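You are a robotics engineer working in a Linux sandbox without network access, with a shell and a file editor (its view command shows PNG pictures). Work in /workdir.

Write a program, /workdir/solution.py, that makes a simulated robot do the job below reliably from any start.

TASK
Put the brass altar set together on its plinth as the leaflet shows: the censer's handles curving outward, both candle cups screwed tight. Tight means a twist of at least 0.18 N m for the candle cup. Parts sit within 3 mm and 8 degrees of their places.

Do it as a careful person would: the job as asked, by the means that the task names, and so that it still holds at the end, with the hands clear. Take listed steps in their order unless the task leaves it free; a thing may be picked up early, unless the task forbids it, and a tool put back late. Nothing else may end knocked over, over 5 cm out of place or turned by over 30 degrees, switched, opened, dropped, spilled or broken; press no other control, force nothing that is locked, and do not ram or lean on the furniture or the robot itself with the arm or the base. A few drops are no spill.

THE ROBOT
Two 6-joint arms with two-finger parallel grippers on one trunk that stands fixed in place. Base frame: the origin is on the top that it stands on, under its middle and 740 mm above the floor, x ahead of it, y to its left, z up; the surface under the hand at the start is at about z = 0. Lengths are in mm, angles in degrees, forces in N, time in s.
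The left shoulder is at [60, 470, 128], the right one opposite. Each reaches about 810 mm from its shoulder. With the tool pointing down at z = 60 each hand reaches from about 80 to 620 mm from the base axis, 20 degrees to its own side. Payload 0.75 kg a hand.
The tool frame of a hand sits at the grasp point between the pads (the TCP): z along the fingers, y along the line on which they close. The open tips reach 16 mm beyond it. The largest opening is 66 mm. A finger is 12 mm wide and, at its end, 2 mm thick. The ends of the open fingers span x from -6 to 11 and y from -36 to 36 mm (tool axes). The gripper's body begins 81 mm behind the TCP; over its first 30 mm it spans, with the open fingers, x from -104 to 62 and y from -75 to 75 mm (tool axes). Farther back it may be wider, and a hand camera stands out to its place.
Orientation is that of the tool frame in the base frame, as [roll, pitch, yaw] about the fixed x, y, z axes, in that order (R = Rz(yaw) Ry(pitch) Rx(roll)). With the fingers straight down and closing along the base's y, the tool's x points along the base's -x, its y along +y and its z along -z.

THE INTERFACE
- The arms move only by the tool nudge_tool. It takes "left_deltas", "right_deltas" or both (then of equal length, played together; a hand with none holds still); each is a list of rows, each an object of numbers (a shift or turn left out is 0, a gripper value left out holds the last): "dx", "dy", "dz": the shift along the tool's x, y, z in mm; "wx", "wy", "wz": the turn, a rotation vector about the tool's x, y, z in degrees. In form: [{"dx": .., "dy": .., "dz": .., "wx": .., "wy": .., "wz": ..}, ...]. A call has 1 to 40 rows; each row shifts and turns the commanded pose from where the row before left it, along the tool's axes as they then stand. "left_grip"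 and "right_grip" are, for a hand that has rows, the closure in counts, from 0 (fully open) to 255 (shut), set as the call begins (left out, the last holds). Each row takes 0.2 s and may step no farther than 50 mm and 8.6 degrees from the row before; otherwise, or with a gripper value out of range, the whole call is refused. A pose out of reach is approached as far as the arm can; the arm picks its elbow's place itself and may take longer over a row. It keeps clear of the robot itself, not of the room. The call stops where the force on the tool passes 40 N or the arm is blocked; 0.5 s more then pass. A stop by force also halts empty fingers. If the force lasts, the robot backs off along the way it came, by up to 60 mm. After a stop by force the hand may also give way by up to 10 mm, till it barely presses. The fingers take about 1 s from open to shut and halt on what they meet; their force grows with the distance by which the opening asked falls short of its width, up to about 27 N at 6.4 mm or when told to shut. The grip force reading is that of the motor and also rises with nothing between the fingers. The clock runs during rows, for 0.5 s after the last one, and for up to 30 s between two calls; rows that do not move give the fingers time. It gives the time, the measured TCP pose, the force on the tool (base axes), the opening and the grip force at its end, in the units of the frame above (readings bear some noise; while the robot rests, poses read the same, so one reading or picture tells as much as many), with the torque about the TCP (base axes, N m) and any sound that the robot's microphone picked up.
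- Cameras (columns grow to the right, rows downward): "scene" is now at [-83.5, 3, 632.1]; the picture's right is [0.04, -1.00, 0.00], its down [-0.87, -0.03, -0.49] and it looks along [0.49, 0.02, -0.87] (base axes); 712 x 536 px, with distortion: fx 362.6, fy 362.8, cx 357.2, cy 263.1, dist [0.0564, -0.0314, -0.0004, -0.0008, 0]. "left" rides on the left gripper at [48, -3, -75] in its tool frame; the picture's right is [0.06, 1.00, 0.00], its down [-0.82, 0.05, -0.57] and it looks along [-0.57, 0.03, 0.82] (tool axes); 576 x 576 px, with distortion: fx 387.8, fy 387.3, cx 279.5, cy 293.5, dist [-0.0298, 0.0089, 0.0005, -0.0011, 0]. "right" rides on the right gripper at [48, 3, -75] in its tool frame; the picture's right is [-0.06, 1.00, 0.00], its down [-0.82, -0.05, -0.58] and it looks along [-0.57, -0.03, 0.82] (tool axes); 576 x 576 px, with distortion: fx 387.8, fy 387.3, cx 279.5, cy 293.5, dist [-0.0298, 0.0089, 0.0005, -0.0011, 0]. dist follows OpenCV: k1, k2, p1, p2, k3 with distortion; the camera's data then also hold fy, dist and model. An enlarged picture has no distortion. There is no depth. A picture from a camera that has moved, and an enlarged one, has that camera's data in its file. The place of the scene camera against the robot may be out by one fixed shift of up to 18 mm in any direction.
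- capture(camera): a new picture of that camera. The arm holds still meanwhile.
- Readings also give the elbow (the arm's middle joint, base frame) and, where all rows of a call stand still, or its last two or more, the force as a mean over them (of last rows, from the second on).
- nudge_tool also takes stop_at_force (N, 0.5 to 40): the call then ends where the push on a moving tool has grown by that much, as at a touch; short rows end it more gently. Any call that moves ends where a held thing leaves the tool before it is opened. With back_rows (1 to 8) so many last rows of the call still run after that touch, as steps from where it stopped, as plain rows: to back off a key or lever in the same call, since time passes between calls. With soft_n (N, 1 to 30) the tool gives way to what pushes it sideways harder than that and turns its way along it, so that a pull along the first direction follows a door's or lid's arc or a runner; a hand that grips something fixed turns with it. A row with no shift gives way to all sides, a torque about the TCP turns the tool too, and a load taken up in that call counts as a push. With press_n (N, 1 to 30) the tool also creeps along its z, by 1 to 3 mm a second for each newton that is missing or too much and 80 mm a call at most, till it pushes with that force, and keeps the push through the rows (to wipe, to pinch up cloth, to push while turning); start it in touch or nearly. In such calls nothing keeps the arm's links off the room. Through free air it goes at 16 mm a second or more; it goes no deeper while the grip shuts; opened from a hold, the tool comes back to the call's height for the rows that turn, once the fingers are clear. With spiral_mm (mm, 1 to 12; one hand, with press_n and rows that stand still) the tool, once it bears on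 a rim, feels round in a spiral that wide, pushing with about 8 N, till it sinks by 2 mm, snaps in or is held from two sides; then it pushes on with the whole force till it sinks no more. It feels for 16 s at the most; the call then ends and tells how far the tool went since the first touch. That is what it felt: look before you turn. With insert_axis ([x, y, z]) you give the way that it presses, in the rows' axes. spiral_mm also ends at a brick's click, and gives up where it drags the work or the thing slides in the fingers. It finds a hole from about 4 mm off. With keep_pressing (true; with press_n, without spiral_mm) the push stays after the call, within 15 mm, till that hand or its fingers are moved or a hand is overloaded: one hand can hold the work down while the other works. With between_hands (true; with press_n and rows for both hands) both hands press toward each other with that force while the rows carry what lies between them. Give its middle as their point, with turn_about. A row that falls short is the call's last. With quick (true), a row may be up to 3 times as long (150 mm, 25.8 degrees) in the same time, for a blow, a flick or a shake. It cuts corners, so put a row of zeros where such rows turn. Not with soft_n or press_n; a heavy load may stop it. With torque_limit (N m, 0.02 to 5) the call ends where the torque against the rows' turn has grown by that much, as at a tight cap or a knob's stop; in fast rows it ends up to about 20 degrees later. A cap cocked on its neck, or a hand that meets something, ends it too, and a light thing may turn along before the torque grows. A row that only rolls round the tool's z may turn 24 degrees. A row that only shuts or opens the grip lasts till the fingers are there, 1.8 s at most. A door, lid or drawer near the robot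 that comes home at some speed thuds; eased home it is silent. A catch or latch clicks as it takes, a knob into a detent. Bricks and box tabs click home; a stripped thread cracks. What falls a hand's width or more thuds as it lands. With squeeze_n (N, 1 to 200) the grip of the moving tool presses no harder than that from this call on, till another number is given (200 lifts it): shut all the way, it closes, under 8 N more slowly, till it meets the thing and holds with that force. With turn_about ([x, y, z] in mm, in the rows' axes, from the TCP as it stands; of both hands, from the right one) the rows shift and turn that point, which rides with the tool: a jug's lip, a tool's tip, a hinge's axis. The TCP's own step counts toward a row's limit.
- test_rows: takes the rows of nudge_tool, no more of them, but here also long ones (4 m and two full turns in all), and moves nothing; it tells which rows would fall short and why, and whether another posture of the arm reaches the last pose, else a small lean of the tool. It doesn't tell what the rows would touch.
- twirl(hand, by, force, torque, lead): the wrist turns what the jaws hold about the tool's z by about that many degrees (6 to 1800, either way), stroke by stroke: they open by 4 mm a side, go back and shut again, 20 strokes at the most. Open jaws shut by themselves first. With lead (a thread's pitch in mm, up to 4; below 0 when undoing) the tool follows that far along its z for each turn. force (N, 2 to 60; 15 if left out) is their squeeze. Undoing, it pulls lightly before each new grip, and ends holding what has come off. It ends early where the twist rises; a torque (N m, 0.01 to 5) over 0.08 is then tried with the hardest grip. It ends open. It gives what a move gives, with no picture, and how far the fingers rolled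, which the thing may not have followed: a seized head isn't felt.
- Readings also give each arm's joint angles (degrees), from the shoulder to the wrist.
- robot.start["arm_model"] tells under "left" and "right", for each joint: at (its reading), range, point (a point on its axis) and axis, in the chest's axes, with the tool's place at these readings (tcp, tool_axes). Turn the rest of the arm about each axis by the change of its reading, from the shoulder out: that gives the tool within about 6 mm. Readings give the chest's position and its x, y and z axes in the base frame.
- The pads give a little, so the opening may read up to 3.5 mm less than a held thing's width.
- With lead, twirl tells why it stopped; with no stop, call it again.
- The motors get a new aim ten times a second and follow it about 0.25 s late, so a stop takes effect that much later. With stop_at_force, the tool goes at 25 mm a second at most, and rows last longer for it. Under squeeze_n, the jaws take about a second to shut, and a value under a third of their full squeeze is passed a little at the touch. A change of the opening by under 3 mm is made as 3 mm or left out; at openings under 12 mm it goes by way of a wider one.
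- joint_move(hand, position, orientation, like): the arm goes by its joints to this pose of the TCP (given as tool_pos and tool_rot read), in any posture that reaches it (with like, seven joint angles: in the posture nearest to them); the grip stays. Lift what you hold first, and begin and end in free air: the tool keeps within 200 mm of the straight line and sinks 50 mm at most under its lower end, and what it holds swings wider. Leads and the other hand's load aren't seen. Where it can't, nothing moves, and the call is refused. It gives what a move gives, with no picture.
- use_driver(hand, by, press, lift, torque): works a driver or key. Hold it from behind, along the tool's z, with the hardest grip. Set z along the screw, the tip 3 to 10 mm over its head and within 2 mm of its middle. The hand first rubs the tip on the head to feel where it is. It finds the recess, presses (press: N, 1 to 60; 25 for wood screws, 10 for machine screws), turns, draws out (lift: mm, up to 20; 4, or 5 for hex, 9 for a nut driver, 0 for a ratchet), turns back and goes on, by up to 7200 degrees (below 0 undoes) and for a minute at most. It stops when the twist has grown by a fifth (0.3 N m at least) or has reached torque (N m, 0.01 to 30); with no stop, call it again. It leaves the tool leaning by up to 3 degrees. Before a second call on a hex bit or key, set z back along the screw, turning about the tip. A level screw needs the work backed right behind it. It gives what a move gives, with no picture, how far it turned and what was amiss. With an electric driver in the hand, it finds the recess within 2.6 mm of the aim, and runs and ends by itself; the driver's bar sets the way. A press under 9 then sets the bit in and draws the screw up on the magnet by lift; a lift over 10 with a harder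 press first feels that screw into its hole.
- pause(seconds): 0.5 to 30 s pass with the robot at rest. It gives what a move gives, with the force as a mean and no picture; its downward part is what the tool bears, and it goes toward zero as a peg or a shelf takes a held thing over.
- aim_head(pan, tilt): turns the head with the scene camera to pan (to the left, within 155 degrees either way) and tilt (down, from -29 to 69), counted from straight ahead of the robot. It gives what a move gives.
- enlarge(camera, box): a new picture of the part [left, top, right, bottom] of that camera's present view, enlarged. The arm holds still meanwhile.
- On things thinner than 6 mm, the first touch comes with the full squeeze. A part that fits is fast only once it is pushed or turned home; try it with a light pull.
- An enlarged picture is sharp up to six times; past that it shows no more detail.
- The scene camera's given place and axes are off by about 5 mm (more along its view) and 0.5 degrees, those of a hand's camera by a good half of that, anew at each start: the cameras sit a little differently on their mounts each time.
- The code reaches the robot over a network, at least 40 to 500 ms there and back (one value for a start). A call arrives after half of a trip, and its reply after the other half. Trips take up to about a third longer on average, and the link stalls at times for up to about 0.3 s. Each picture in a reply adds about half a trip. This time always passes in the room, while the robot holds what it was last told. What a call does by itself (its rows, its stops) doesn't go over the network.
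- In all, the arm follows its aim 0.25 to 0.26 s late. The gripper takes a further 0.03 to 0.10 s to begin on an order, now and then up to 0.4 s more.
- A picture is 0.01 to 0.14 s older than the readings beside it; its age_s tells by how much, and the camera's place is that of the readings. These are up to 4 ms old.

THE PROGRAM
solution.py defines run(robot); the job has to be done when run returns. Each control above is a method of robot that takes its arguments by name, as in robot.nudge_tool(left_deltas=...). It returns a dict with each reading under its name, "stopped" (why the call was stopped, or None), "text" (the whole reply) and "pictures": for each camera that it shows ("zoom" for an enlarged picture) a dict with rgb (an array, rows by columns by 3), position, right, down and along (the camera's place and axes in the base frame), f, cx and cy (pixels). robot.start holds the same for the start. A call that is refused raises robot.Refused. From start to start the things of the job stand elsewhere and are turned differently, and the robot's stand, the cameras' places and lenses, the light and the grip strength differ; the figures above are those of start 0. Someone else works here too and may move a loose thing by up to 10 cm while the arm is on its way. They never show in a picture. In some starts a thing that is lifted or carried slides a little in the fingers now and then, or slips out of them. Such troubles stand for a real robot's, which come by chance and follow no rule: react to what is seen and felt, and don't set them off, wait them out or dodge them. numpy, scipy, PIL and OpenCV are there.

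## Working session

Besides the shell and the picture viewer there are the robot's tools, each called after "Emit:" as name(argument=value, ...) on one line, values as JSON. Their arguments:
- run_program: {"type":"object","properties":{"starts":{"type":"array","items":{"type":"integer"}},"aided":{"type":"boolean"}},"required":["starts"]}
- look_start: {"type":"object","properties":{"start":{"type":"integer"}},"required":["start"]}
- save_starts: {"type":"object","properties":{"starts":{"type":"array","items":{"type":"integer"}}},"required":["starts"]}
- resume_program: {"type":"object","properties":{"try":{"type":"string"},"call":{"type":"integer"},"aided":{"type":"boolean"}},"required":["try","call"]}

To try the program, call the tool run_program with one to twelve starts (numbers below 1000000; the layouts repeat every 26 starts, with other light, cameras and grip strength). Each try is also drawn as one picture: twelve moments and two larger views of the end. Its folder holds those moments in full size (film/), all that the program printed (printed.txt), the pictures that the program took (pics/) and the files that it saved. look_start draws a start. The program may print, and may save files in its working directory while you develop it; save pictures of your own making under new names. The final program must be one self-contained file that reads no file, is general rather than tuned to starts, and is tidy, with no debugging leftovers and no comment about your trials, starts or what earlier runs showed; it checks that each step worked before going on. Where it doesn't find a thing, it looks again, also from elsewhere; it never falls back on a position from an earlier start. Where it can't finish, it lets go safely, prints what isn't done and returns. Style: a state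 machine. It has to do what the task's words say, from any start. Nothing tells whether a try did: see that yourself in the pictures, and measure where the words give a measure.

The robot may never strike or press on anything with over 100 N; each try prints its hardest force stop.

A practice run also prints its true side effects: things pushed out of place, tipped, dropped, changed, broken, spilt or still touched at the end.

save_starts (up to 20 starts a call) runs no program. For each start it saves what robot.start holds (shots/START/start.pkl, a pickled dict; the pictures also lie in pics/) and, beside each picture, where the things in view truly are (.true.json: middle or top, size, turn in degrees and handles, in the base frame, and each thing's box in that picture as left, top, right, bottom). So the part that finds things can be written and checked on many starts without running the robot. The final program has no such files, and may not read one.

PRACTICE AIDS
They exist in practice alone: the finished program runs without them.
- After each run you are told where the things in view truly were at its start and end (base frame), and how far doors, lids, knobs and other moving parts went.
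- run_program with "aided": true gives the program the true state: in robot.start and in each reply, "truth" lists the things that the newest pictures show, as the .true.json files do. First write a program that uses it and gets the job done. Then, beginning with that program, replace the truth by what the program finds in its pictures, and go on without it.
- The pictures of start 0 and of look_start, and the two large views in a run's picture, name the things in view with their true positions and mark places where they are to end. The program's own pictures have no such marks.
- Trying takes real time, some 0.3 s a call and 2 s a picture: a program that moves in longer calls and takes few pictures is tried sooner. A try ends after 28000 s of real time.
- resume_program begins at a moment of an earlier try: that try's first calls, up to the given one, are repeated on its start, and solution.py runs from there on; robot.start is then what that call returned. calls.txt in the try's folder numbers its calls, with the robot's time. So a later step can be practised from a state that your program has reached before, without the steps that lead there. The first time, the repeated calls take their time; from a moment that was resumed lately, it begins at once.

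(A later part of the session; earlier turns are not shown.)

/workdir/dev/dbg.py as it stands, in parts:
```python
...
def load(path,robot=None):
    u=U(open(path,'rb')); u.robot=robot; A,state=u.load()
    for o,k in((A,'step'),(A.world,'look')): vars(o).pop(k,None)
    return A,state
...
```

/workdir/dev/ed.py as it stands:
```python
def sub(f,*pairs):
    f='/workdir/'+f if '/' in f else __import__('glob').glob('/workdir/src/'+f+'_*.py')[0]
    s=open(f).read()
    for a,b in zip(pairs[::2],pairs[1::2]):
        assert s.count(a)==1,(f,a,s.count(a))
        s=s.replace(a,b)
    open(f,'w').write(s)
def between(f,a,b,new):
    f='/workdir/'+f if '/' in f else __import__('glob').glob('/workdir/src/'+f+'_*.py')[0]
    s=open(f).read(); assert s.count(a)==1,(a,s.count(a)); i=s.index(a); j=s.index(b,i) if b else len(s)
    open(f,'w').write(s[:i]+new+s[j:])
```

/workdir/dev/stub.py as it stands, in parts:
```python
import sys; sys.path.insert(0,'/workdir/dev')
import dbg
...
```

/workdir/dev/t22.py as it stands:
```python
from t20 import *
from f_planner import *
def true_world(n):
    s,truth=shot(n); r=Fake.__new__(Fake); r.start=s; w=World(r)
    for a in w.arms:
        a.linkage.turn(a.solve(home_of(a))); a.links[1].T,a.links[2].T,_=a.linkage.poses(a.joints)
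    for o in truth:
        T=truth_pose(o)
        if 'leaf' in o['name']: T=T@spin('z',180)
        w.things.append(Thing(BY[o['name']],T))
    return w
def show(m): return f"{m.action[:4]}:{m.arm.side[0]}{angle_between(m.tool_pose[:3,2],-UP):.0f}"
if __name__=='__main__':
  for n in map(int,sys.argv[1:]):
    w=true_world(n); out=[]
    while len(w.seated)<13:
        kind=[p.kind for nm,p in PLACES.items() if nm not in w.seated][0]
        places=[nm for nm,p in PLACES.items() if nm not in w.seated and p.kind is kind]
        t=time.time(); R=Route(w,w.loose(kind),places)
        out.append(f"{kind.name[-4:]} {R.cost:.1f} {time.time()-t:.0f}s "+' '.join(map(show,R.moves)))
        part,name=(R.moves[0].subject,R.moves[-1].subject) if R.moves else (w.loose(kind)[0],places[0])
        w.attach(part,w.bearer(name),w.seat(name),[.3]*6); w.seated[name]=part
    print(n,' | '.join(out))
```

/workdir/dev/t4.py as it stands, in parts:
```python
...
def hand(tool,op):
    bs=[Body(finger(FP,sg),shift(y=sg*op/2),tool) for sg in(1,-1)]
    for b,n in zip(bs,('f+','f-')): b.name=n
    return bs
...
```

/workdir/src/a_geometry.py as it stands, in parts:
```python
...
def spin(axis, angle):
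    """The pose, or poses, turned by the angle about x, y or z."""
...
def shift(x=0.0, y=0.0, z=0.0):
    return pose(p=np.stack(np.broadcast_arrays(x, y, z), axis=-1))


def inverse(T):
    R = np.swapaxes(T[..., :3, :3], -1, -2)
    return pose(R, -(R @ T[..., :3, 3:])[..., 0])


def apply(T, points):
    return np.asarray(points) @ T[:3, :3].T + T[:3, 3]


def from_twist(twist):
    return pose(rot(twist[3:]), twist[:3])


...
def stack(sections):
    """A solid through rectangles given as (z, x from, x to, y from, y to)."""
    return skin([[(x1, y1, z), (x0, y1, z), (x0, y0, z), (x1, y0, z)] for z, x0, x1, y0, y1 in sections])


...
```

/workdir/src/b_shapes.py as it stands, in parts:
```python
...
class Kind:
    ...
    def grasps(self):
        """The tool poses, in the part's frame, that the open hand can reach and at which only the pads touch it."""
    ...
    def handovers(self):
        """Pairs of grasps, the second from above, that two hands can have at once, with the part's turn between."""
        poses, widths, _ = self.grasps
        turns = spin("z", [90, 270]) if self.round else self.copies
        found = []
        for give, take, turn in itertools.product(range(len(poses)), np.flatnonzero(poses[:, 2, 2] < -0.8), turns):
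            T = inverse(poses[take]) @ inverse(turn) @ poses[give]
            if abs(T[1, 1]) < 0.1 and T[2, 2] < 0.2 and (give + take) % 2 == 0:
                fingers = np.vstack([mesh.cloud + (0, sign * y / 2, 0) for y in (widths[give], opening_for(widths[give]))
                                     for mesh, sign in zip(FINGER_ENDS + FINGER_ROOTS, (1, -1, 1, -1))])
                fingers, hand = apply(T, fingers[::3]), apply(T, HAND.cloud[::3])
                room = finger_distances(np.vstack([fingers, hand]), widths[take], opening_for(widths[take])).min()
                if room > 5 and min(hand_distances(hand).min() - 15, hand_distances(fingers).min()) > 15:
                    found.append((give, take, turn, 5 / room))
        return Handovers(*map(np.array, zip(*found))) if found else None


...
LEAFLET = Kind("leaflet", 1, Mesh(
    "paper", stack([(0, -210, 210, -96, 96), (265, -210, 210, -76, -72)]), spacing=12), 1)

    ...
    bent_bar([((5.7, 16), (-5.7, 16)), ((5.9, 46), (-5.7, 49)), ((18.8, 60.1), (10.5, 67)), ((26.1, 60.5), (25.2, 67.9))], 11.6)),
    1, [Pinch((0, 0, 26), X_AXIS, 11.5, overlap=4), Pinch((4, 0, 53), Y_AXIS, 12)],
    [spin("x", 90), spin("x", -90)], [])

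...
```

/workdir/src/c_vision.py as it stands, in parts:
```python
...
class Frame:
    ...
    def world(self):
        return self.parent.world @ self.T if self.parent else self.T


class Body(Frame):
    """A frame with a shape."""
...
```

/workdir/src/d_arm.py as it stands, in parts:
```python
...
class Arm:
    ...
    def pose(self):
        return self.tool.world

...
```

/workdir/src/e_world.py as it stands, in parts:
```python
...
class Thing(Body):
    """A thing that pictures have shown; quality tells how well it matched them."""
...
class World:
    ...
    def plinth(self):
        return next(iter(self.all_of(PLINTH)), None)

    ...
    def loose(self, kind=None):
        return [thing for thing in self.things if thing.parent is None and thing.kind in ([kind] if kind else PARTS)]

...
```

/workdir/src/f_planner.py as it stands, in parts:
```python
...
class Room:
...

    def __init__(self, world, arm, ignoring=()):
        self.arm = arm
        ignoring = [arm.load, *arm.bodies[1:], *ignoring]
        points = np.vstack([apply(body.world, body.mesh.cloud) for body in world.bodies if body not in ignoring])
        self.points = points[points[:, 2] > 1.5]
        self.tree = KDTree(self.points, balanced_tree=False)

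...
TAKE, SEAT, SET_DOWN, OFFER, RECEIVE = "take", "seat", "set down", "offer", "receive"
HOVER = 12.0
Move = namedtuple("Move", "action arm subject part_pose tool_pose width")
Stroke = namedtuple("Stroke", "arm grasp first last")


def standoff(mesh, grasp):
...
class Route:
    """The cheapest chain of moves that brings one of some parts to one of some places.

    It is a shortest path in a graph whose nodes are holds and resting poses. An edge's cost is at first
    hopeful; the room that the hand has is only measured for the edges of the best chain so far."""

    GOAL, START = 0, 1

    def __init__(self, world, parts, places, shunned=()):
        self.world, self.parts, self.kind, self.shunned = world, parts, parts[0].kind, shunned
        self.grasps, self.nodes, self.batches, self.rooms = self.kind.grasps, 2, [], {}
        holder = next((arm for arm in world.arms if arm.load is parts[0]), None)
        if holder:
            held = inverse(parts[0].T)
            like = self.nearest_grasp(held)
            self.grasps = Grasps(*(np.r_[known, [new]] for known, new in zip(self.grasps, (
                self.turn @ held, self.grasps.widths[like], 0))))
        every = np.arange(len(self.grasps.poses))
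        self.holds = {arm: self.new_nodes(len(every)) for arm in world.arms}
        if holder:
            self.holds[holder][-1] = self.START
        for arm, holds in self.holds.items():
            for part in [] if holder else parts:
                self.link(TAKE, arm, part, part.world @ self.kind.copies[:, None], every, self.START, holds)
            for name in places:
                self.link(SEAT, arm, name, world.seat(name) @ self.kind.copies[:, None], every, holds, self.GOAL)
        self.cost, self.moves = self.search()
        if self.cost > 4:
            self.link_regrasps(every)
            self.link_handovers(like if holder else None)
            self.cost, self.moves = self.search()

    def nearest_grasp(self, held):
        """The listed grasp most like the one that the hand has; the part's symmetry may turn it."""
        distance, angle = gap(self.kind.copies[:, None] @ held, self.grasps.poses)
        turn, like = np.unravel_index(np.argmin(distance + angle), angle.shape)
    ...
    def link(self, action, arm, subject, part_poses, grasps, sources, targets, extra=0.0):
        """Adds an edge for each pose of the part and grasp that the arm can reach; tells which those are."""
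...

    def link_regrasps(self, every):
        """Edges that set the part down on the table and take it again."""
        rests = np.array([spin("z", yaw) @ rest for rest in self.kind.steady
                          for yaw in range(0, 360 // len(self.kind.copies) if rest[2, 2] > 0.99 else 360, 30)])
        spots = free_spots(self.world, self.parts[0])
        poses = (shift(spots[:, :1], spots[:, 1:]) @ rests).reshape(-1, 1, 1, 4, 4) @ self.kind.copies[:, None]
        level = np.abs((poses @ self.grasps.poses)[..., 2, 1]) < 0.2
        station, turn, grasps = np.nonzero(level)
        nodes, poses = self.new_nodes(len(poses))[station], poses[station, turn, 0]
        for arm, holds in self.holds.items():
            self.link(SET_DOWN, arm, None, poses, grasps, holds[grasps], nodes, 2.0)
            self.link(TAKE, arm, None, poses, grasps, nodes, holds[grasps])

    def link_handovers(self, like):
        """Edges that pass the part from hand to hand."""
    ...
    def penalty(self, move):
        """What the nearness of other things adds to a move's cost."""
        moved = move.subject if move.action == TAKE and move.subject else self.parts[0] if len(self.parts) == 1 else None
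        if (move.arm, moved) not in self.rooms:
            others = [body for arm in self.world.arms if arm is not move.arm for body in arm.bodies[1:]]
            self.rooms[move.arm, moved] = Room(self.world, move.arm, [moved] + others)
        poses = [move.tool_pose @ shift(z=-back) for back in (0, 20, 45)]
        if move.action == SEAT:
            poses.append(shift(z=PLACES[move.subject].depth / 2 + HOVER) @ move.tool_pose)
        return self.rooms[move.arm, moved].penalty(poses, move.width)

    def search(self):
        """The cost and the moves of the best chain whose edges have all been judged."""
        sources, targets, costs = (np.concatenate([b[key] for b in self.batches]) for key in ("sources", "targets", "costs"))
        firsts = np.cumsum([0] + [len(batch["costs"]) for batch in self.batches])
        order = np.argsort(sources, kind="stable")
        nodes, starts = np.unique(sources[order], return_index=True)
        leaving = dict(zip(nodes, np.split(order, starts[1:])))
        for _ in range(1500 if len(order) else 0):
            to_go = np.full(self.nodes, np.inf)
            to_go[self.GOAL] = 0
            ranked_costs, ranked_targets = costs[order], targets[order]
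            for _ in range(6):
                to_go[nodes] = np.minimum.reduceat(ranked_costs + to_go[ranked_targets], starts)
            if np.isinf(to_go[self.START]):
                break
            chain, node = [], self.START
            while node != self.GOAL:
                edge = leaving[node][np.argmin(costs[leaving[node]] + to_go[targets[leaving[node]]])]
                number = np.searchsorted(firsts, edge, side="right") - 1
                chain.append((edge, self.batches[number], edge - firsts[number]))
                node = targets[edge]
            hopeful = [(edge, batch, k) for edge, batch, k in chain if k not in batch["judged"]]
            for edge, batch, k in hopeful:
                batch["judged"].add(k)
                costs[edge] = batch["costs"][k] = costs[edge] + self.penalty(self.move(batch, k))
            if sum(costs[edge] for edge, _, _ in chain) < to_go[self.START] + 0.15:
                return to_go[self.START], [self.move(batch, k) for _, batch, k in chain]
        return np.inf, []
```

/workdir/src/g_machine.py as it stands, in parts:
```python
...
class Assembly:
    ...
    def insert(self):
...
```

View /tmp/x.png

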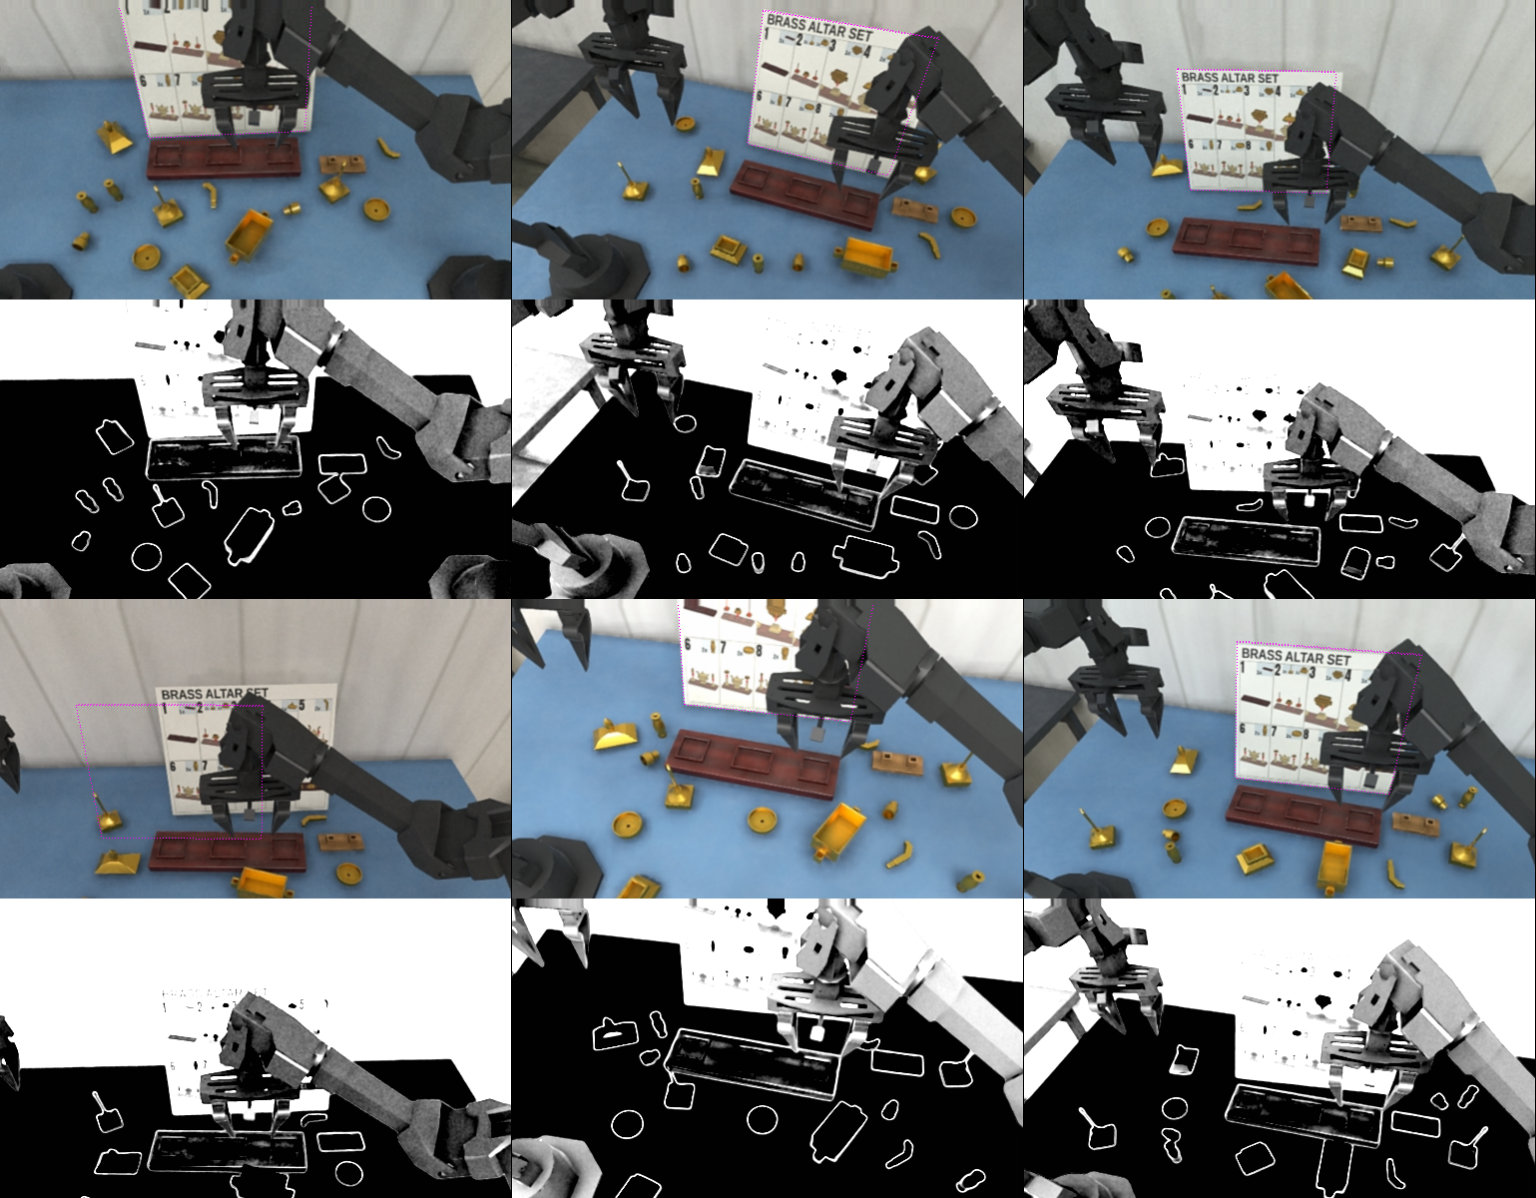

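```bash
cd /workdir; cat > /tmp/e6.py <<'E'
import sys; sys.path.insert(0,'/workdir/dev')
from ed import *
sub('b','''    1, [Pinch((0, 0, 26), X_AXIS, 11.5, overlap=4), Pinch((4, 0, 53), Y_AXIS, 12)],
''','''    1, [Pinch((0, 0, 26), X_AXIS, 11.5, overlap=4), Pinch((4, 0, 53), Y_AXIS, 12), Pinch((0, 0, 38), X_AXIS, 11.5, 1, 4),
        Pinch((0, 0, 7), X_AXIS, 9, 1.5, 3), Pinch((7.8, 0, 56), (0.73, 0, -0.68), 10.8, 1.5, 4)],
''','''        poses, widths, _ = self.grasps
''','''        poses, widths, costs = self.grasps
''','''        for give, take, turn in itertools.product(range(len(poses)), np.flatnonzero(poses[:, 2, 2] < -0.8), turns):
''','''        gives, takes = np.flatnonzero(costs < 1), np.flatnonzero((costs < 1) & (poses[:, 2, 2] < -0.8))
        for give, take, turn in itertools.product(gives, takes, turns):
''','stack([(0, -210, 210, -96, 96), (265, -210, 210, -76, -72)])','stack([(0, -213, 213, -96, 96), (265, -213, 213, -76, -72)])')
sub('f','''    def __init__(self, world, arm, ignoring=()):
''','''    def __init__(self, world, arm, ignoring=(), adding=()):
''','''        points = np.vstack([apply(body.world, body.mesh.cloud) for body in world.bodies if body not in ignoring])
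''','''        points = np.vstack([apply(body.world, body.mesh.cloud) for body in (*world.bodies, *adding) if body not in ignoring])
''','''HOVER = 12.0
''','''HOVER = 12.0
# A handle is light enough to be turned into line by pads that close on it askew.
SKEWS = [pose(p=PINCH - 2 * UP) @ from_twist((0, 0, 0, 13 * x, 0, 13 * z)) @ pose(p=-PINCH)
         for x, z in itertools.product((-1, 0, 1), repeat=2) if x or z]
''','''    """The cheapest chain of moves that brings one of some parts to one of some places.
''','''    """The cheapest chain of moves that brings one of some parts to one of some places, or else to a free spot.
''','''places, shunned=()):
        self.world, self.parts, self.kind, self.shunned = world, parts, parts[0].kind, shunned
''','''places, shunned=(), foreseen=()):
        self.world, self.parts, self.kind, self.shunned, self.foreseen = world, parts, parts[0].kind, shunned, foreseen
''','''        self.cost, self.moves = self.search()
        if self.cost > 4:
            self.link_regrasps(every)
            self.link_handovers(like if holder else None)
            self.cost, self.moves = self.search()
''','''        self.cost, self.moves = self.search()
        if self.cost > 4:
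            self.link_regrasps(every, final=not places)
            if places:
                self.link_handovers(like if holder else None)
            if self.kind is HANDLE and not holder:
                self.link_skews(every)
            self.cost, self.moves = self.search()
''','''    def link_regrasps(self, every):
        """Edges that set the part down on the table and take it again."""
''','''    def link_skews(self, every):
        """Edges that take a part a little askew; their pose of the part is the one that it gets in the hand."""
        poses = self.grasps.poses
        for (arm, holds), part, skew in itertools.product(self.holds.items(), self.parts, SKEWS):
            self.link(TAKE, arm, part, part.world @ poses @ skew @ inverse(poses), every, self.START, holds, 1.5)

    def link_regrasps(self, every, final):
        """Edges that set the part down on the table and, unless that is final, take it again."""
''','''holds[grasps], nodes, 2.0)
''','''holds[grasps], self.GOAL if final else nodes, 2.0)
''','''[moved] + others)''','''[moved] + others, self.foreseen)''',
'''        self.grasps, self.nodes, self.batches, self.rooms = self.kind.grasps, 2, [], {}
''','''        self.grasps, self.nodes, self.batches, self.rooms = self.kind.grasps, 2, [], {}
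''',
'''        sources, targets, costs = (np''','''        if not self.batches:
            return np.inf, []
        sources, targets, costs = (np''')
open('/workdir/src/f_planner.py','a').write('''

def rescue(world):
    """The moves that bring to a free spot a part which the growing set would hem in, if there is one."""
    seats = {None: world.plinth.world}
    for name, place in PLACES.items():
        seats[name] = seats[place.bearer] @ place.seat
    for part in world.loose():
        if np.all(np.abs(apply(inverse(world.plinth.world), part.middle)) < PLINTH.mesh.high + 110):
            foreseen = [Body(place.kind.mesh, seats[name]) for name, place in PLACES.items()
                        if PARTS.index(place.kind) <= PARTS.index(part.kind)]
            now, later = Route(world, [part], []), Route(world, [part], [], foreseen=foreseen)
            if later.cost > max(now.cost + 1.5, 6):
                return now.moves
    return []
''')
sub('dev/t22.py','''        if 'leaf' in o['name']: T=T@spin('z',180)
        w.things.append(Thing(BY[o['name']],T))
''','''        if 'leaf' in o['name']: continue
        if 'handle' in o['name'] and 'cens' in o['name'] and n in PERCH and o['centre'][2]>7: T=PERCH[n]
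        w.things.append(Thing(BY[o['name']],T))
    L=[o for o in truth if 'leaf' in o['name']]
    w.things.append(Thing(LEAFLET,shift(L[0]['centre'][0]+15,L[0]['centre'][1]+5)@spin('z',L[0]['yaw']+180) if L else shift(-5)@LEAF[n]))
''','def true_world',"LEAF=pickle.load(open('/workdir/dev/leaflets.pkl','rb')); PERCH={}\ndef true_world",
'''out=[]
''','''out=[]
    for _ in range(4):
        t=time.time(); M=rescue(w)
        if not M: break
        out.append(f"RESCUE {M[0].subject.kind.name[-4:]} {time.time()-t:.0f}s "+' '.join(map(show,M))); M[0].subject.T=M[-1].part_pose
''','''        out.append(f"{kind''','''        if R.cost>(3 if kind is not HANDLE else 0): out.append(f"{kind''')
E
python /tmp/e6.py; cd dev; (python t22.py 0 1 2 3 4 5 6 7 8 9 10 11 12 > /tmp/a.txt 2>&1 &  python t22.py 13 14 15 16 17 18 19 20 21 22 23 24 25 > /tmp/b.txt 2>&1; wait); cat /tmp/a.txt /tmp/b.txt | cut -c1-330
```

```text
0 ndle 6.0 1s take:r10 offe:r40 rece:l60 seat:l0 | ndle 6.5 1s take:r10 offe:r38 rece:l63 seat:l20
1 ndle 5.5 2s take:r0 offe:r30 rece:l61 seat:l10 | ndle 6.1 1s take:l0 offe:l60 rece:r33 seat:r30 | stem 3.9 0s take:l50 seat:l50 |  cup 4.4 1s take:l16 seat:l70
2 RESCUE ndle 5s take:r20 set :r20 | ndle 5.6 1s take:r0 offe:r30 rece:l61 seat:l10 | ndle 7.9 1s take:r10 offe:r50 rece:l36 seat:l20
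3 ndle 6.0 1s take:r10 offe:r40 rece:l60 seat:l0 | ndle 6.7 1s take:r10 offe:r38 rece:l63 seat:l20
4 ndle 6.6 1s take:r13 offe:r30 rece:l61 seat:l10 | ndle 7.8 1s take:r10 offe:r50 rece:l36 seat:l20
5 RESCUE ndle 5s take:l20 set :l20 | ndle 5.5 1s take:r0 offe:r30 rece:l61 seat:l10 | ndle 7.2 1s take:r10 offe:r50 rece:l36 seat:l20 |  cup 3.2 0s take:l6 seat:l70
6 ndle 5.5 1s take:r0 offe:r60 rece:l31 seat:l10 | ndle 11.8 6s take:r0 set :r0 take:r0 offe:r60 rece:l31 seat:l10
7 bowl 3.1 0s take:l40 seat:l40 | ndle 5.5 1s take:r0 offe:r60 rece:l31 seat:l10 | ndle 5.5 1s take:r0 offe:r60 rece:l31 seat:l10
8 ndle 5.5 1s take:r0 offe:r30 rece:l61 seat:l10 | ndle 6.0 1s take:r0 offe:r60 rece:l31 seat:l10 |  cup 3.2 0s take:l16 seat:l60
9 ndle 5.5 1s take:r0 offe:r30 rece:l61 seat:l10 | ndle 6.3 1s take:r10 offe:r38 rece:l63 seat:l20
10 ndle 5.5 1s take:r0 offe:r30 rece:l61 seat:l10 | ndle 6.3 1s take:r10 offe:r38 rece:l63 seat:l20 |  cup 4.3 1s take:r6 seat:r70
11 ndle 6.4 1s take:r10 offe:r40 rece:l60 seat:l0 | ndle 11.0 4s take:r0 set :r0 take:l0 offe:l60 rece:r33 seat:r30
12 bowl 3.7 0s take:r10 set :r10 take:l20 seat:l20 | ndle 5.5 1s take:r0 offe:r30 rece:l61 seat:l10 | ndle 6.7 1s take:r0 offe:r30 rece:l61 seat:l30
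13 ndle 5.5 2s take:r0 offe:r60 rece:l31 seat:l10 | ndle 7.4 1s take:r10 offe:r50 rece:l30 seat:l0
14 ndle 5.5 1s take:r0 offe:r30 rece:l61 seat:l10 | ndle 6.3 1s take:r10 offe:r38 rece:l63 seat:l20
15 tand 3.6 1s take:r20 set :r20 take:l0 seat:l0 | ndle 5.5 1s take:r0 offe:r60 rece:l31 seat:l10 | ndle 7.2 1s take:l0 offe:l60 rece:r33 seat:r30
16 ndle 5.6 1s take:r0 offe:r30 rece:l61 seat:l10 | ndle inf 2s 
17 ndle 5.5 1s take:r0 offe:r30 rece:l61 seat:l10 | ndle 10.4 2s take:l13 offe:l60 rece:r33 seat:r30
18 ndle 5.5 1s take:r0 offe:r60 rece:l31 seat:l10 | ndle 5.5 1s take:r0 offe:r60 rece:l31 seat:l10 |  cup inf 2s 
19 ndle 5.5 1s take:r0 offe:r30 rece:l61 seat:l10 | ndle 6.6 1s take:r10 offe:r38 rece:l63 seat:l20 |  cup 4.8 1s take:r14 set :r14 take:r36 seat:r40
20 bowl 3.1 0s take:r40 seat:r40 | ndle 5.9 1s take:r10 offe:r40 rece:l60 seat:l0 | ndle 11.6 5s take:r0 set :r0 take:r10 offe:r38 rece:l63 seat:l20
21 ndle 6.0 1s take:r0 offe:r30 rece:l61 seat:l10 | ndle 7.7 1s take:r0 offe:r60 rece:l33 seat:l30
22 ndle 5.5 1s take:r0 offe:r60 rece:l31 seat:l10 | ndle 6.5 1s take:r10 offe:r50 rece:l36 seat:l20 |  cup 3.1 0s take:l26 seat:l50
23 ndle 5.5 1s take:r0 offe:r60 rece:l31 seat:l10 | ndle 6.3 1s take:r10 offe:r50 rece:l36 seat:l20
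24 ndle 5.5 1s take:r0 offe:r30 rece:l61 seat:l10 | ndle 6.6 1s take:r0 offe:r30 rece:l61 seat:l30 |  cup 5.2 1s take:r24 set :r24 take:r36 seat:r40
25 ndle 5.5 1s take:r0 offe:r30 rece:l61 seat:l10 | ndle 6.3 1s take:r10 offe:r40 rece:l62 seat:l20
```

```bash
cd /workdir && ls . src dev && wc -l src/*.py
```

```text
.:
build.py
dev
old
pics
runs
shots
solution.py
src
start0

dev:
__pycache__
arm1.py
ba.py
ba1.pkl
ba2.pkl
ba2.py
ba3.pkl
dbg.py
ed.py
fing.pkl
hello.py
kin0.py
leaflets.pkl
lint.py
log.py
rl.py
sh.py
shapes0.py
stub.py
t1.py
t10.py
t11.py
t12.py
t13.py
t14.py
t15.py
t2.py
t20.py
t21.py
t22.py
t23.py
t24.py
t25.py
t26.py
t27.py
t28.py
t3.py
t4.py
t5.py
t6.py
t7.py
t8.py
t9.py
u.py

src:
__pycache__
a_geometry.py
b_shapes.py
c_vision.py
d_arm.py
e_world.py
f_planner.py
g_machine.py
   195 src/a_geometry.py
   195 src/b_shapes.py
   467 src/c_vision.py
   246 src/d_arm.py
   299 src/e_world.py
   318 src/f_planner.py
   452 src/g_machine.py
  2172 total
```

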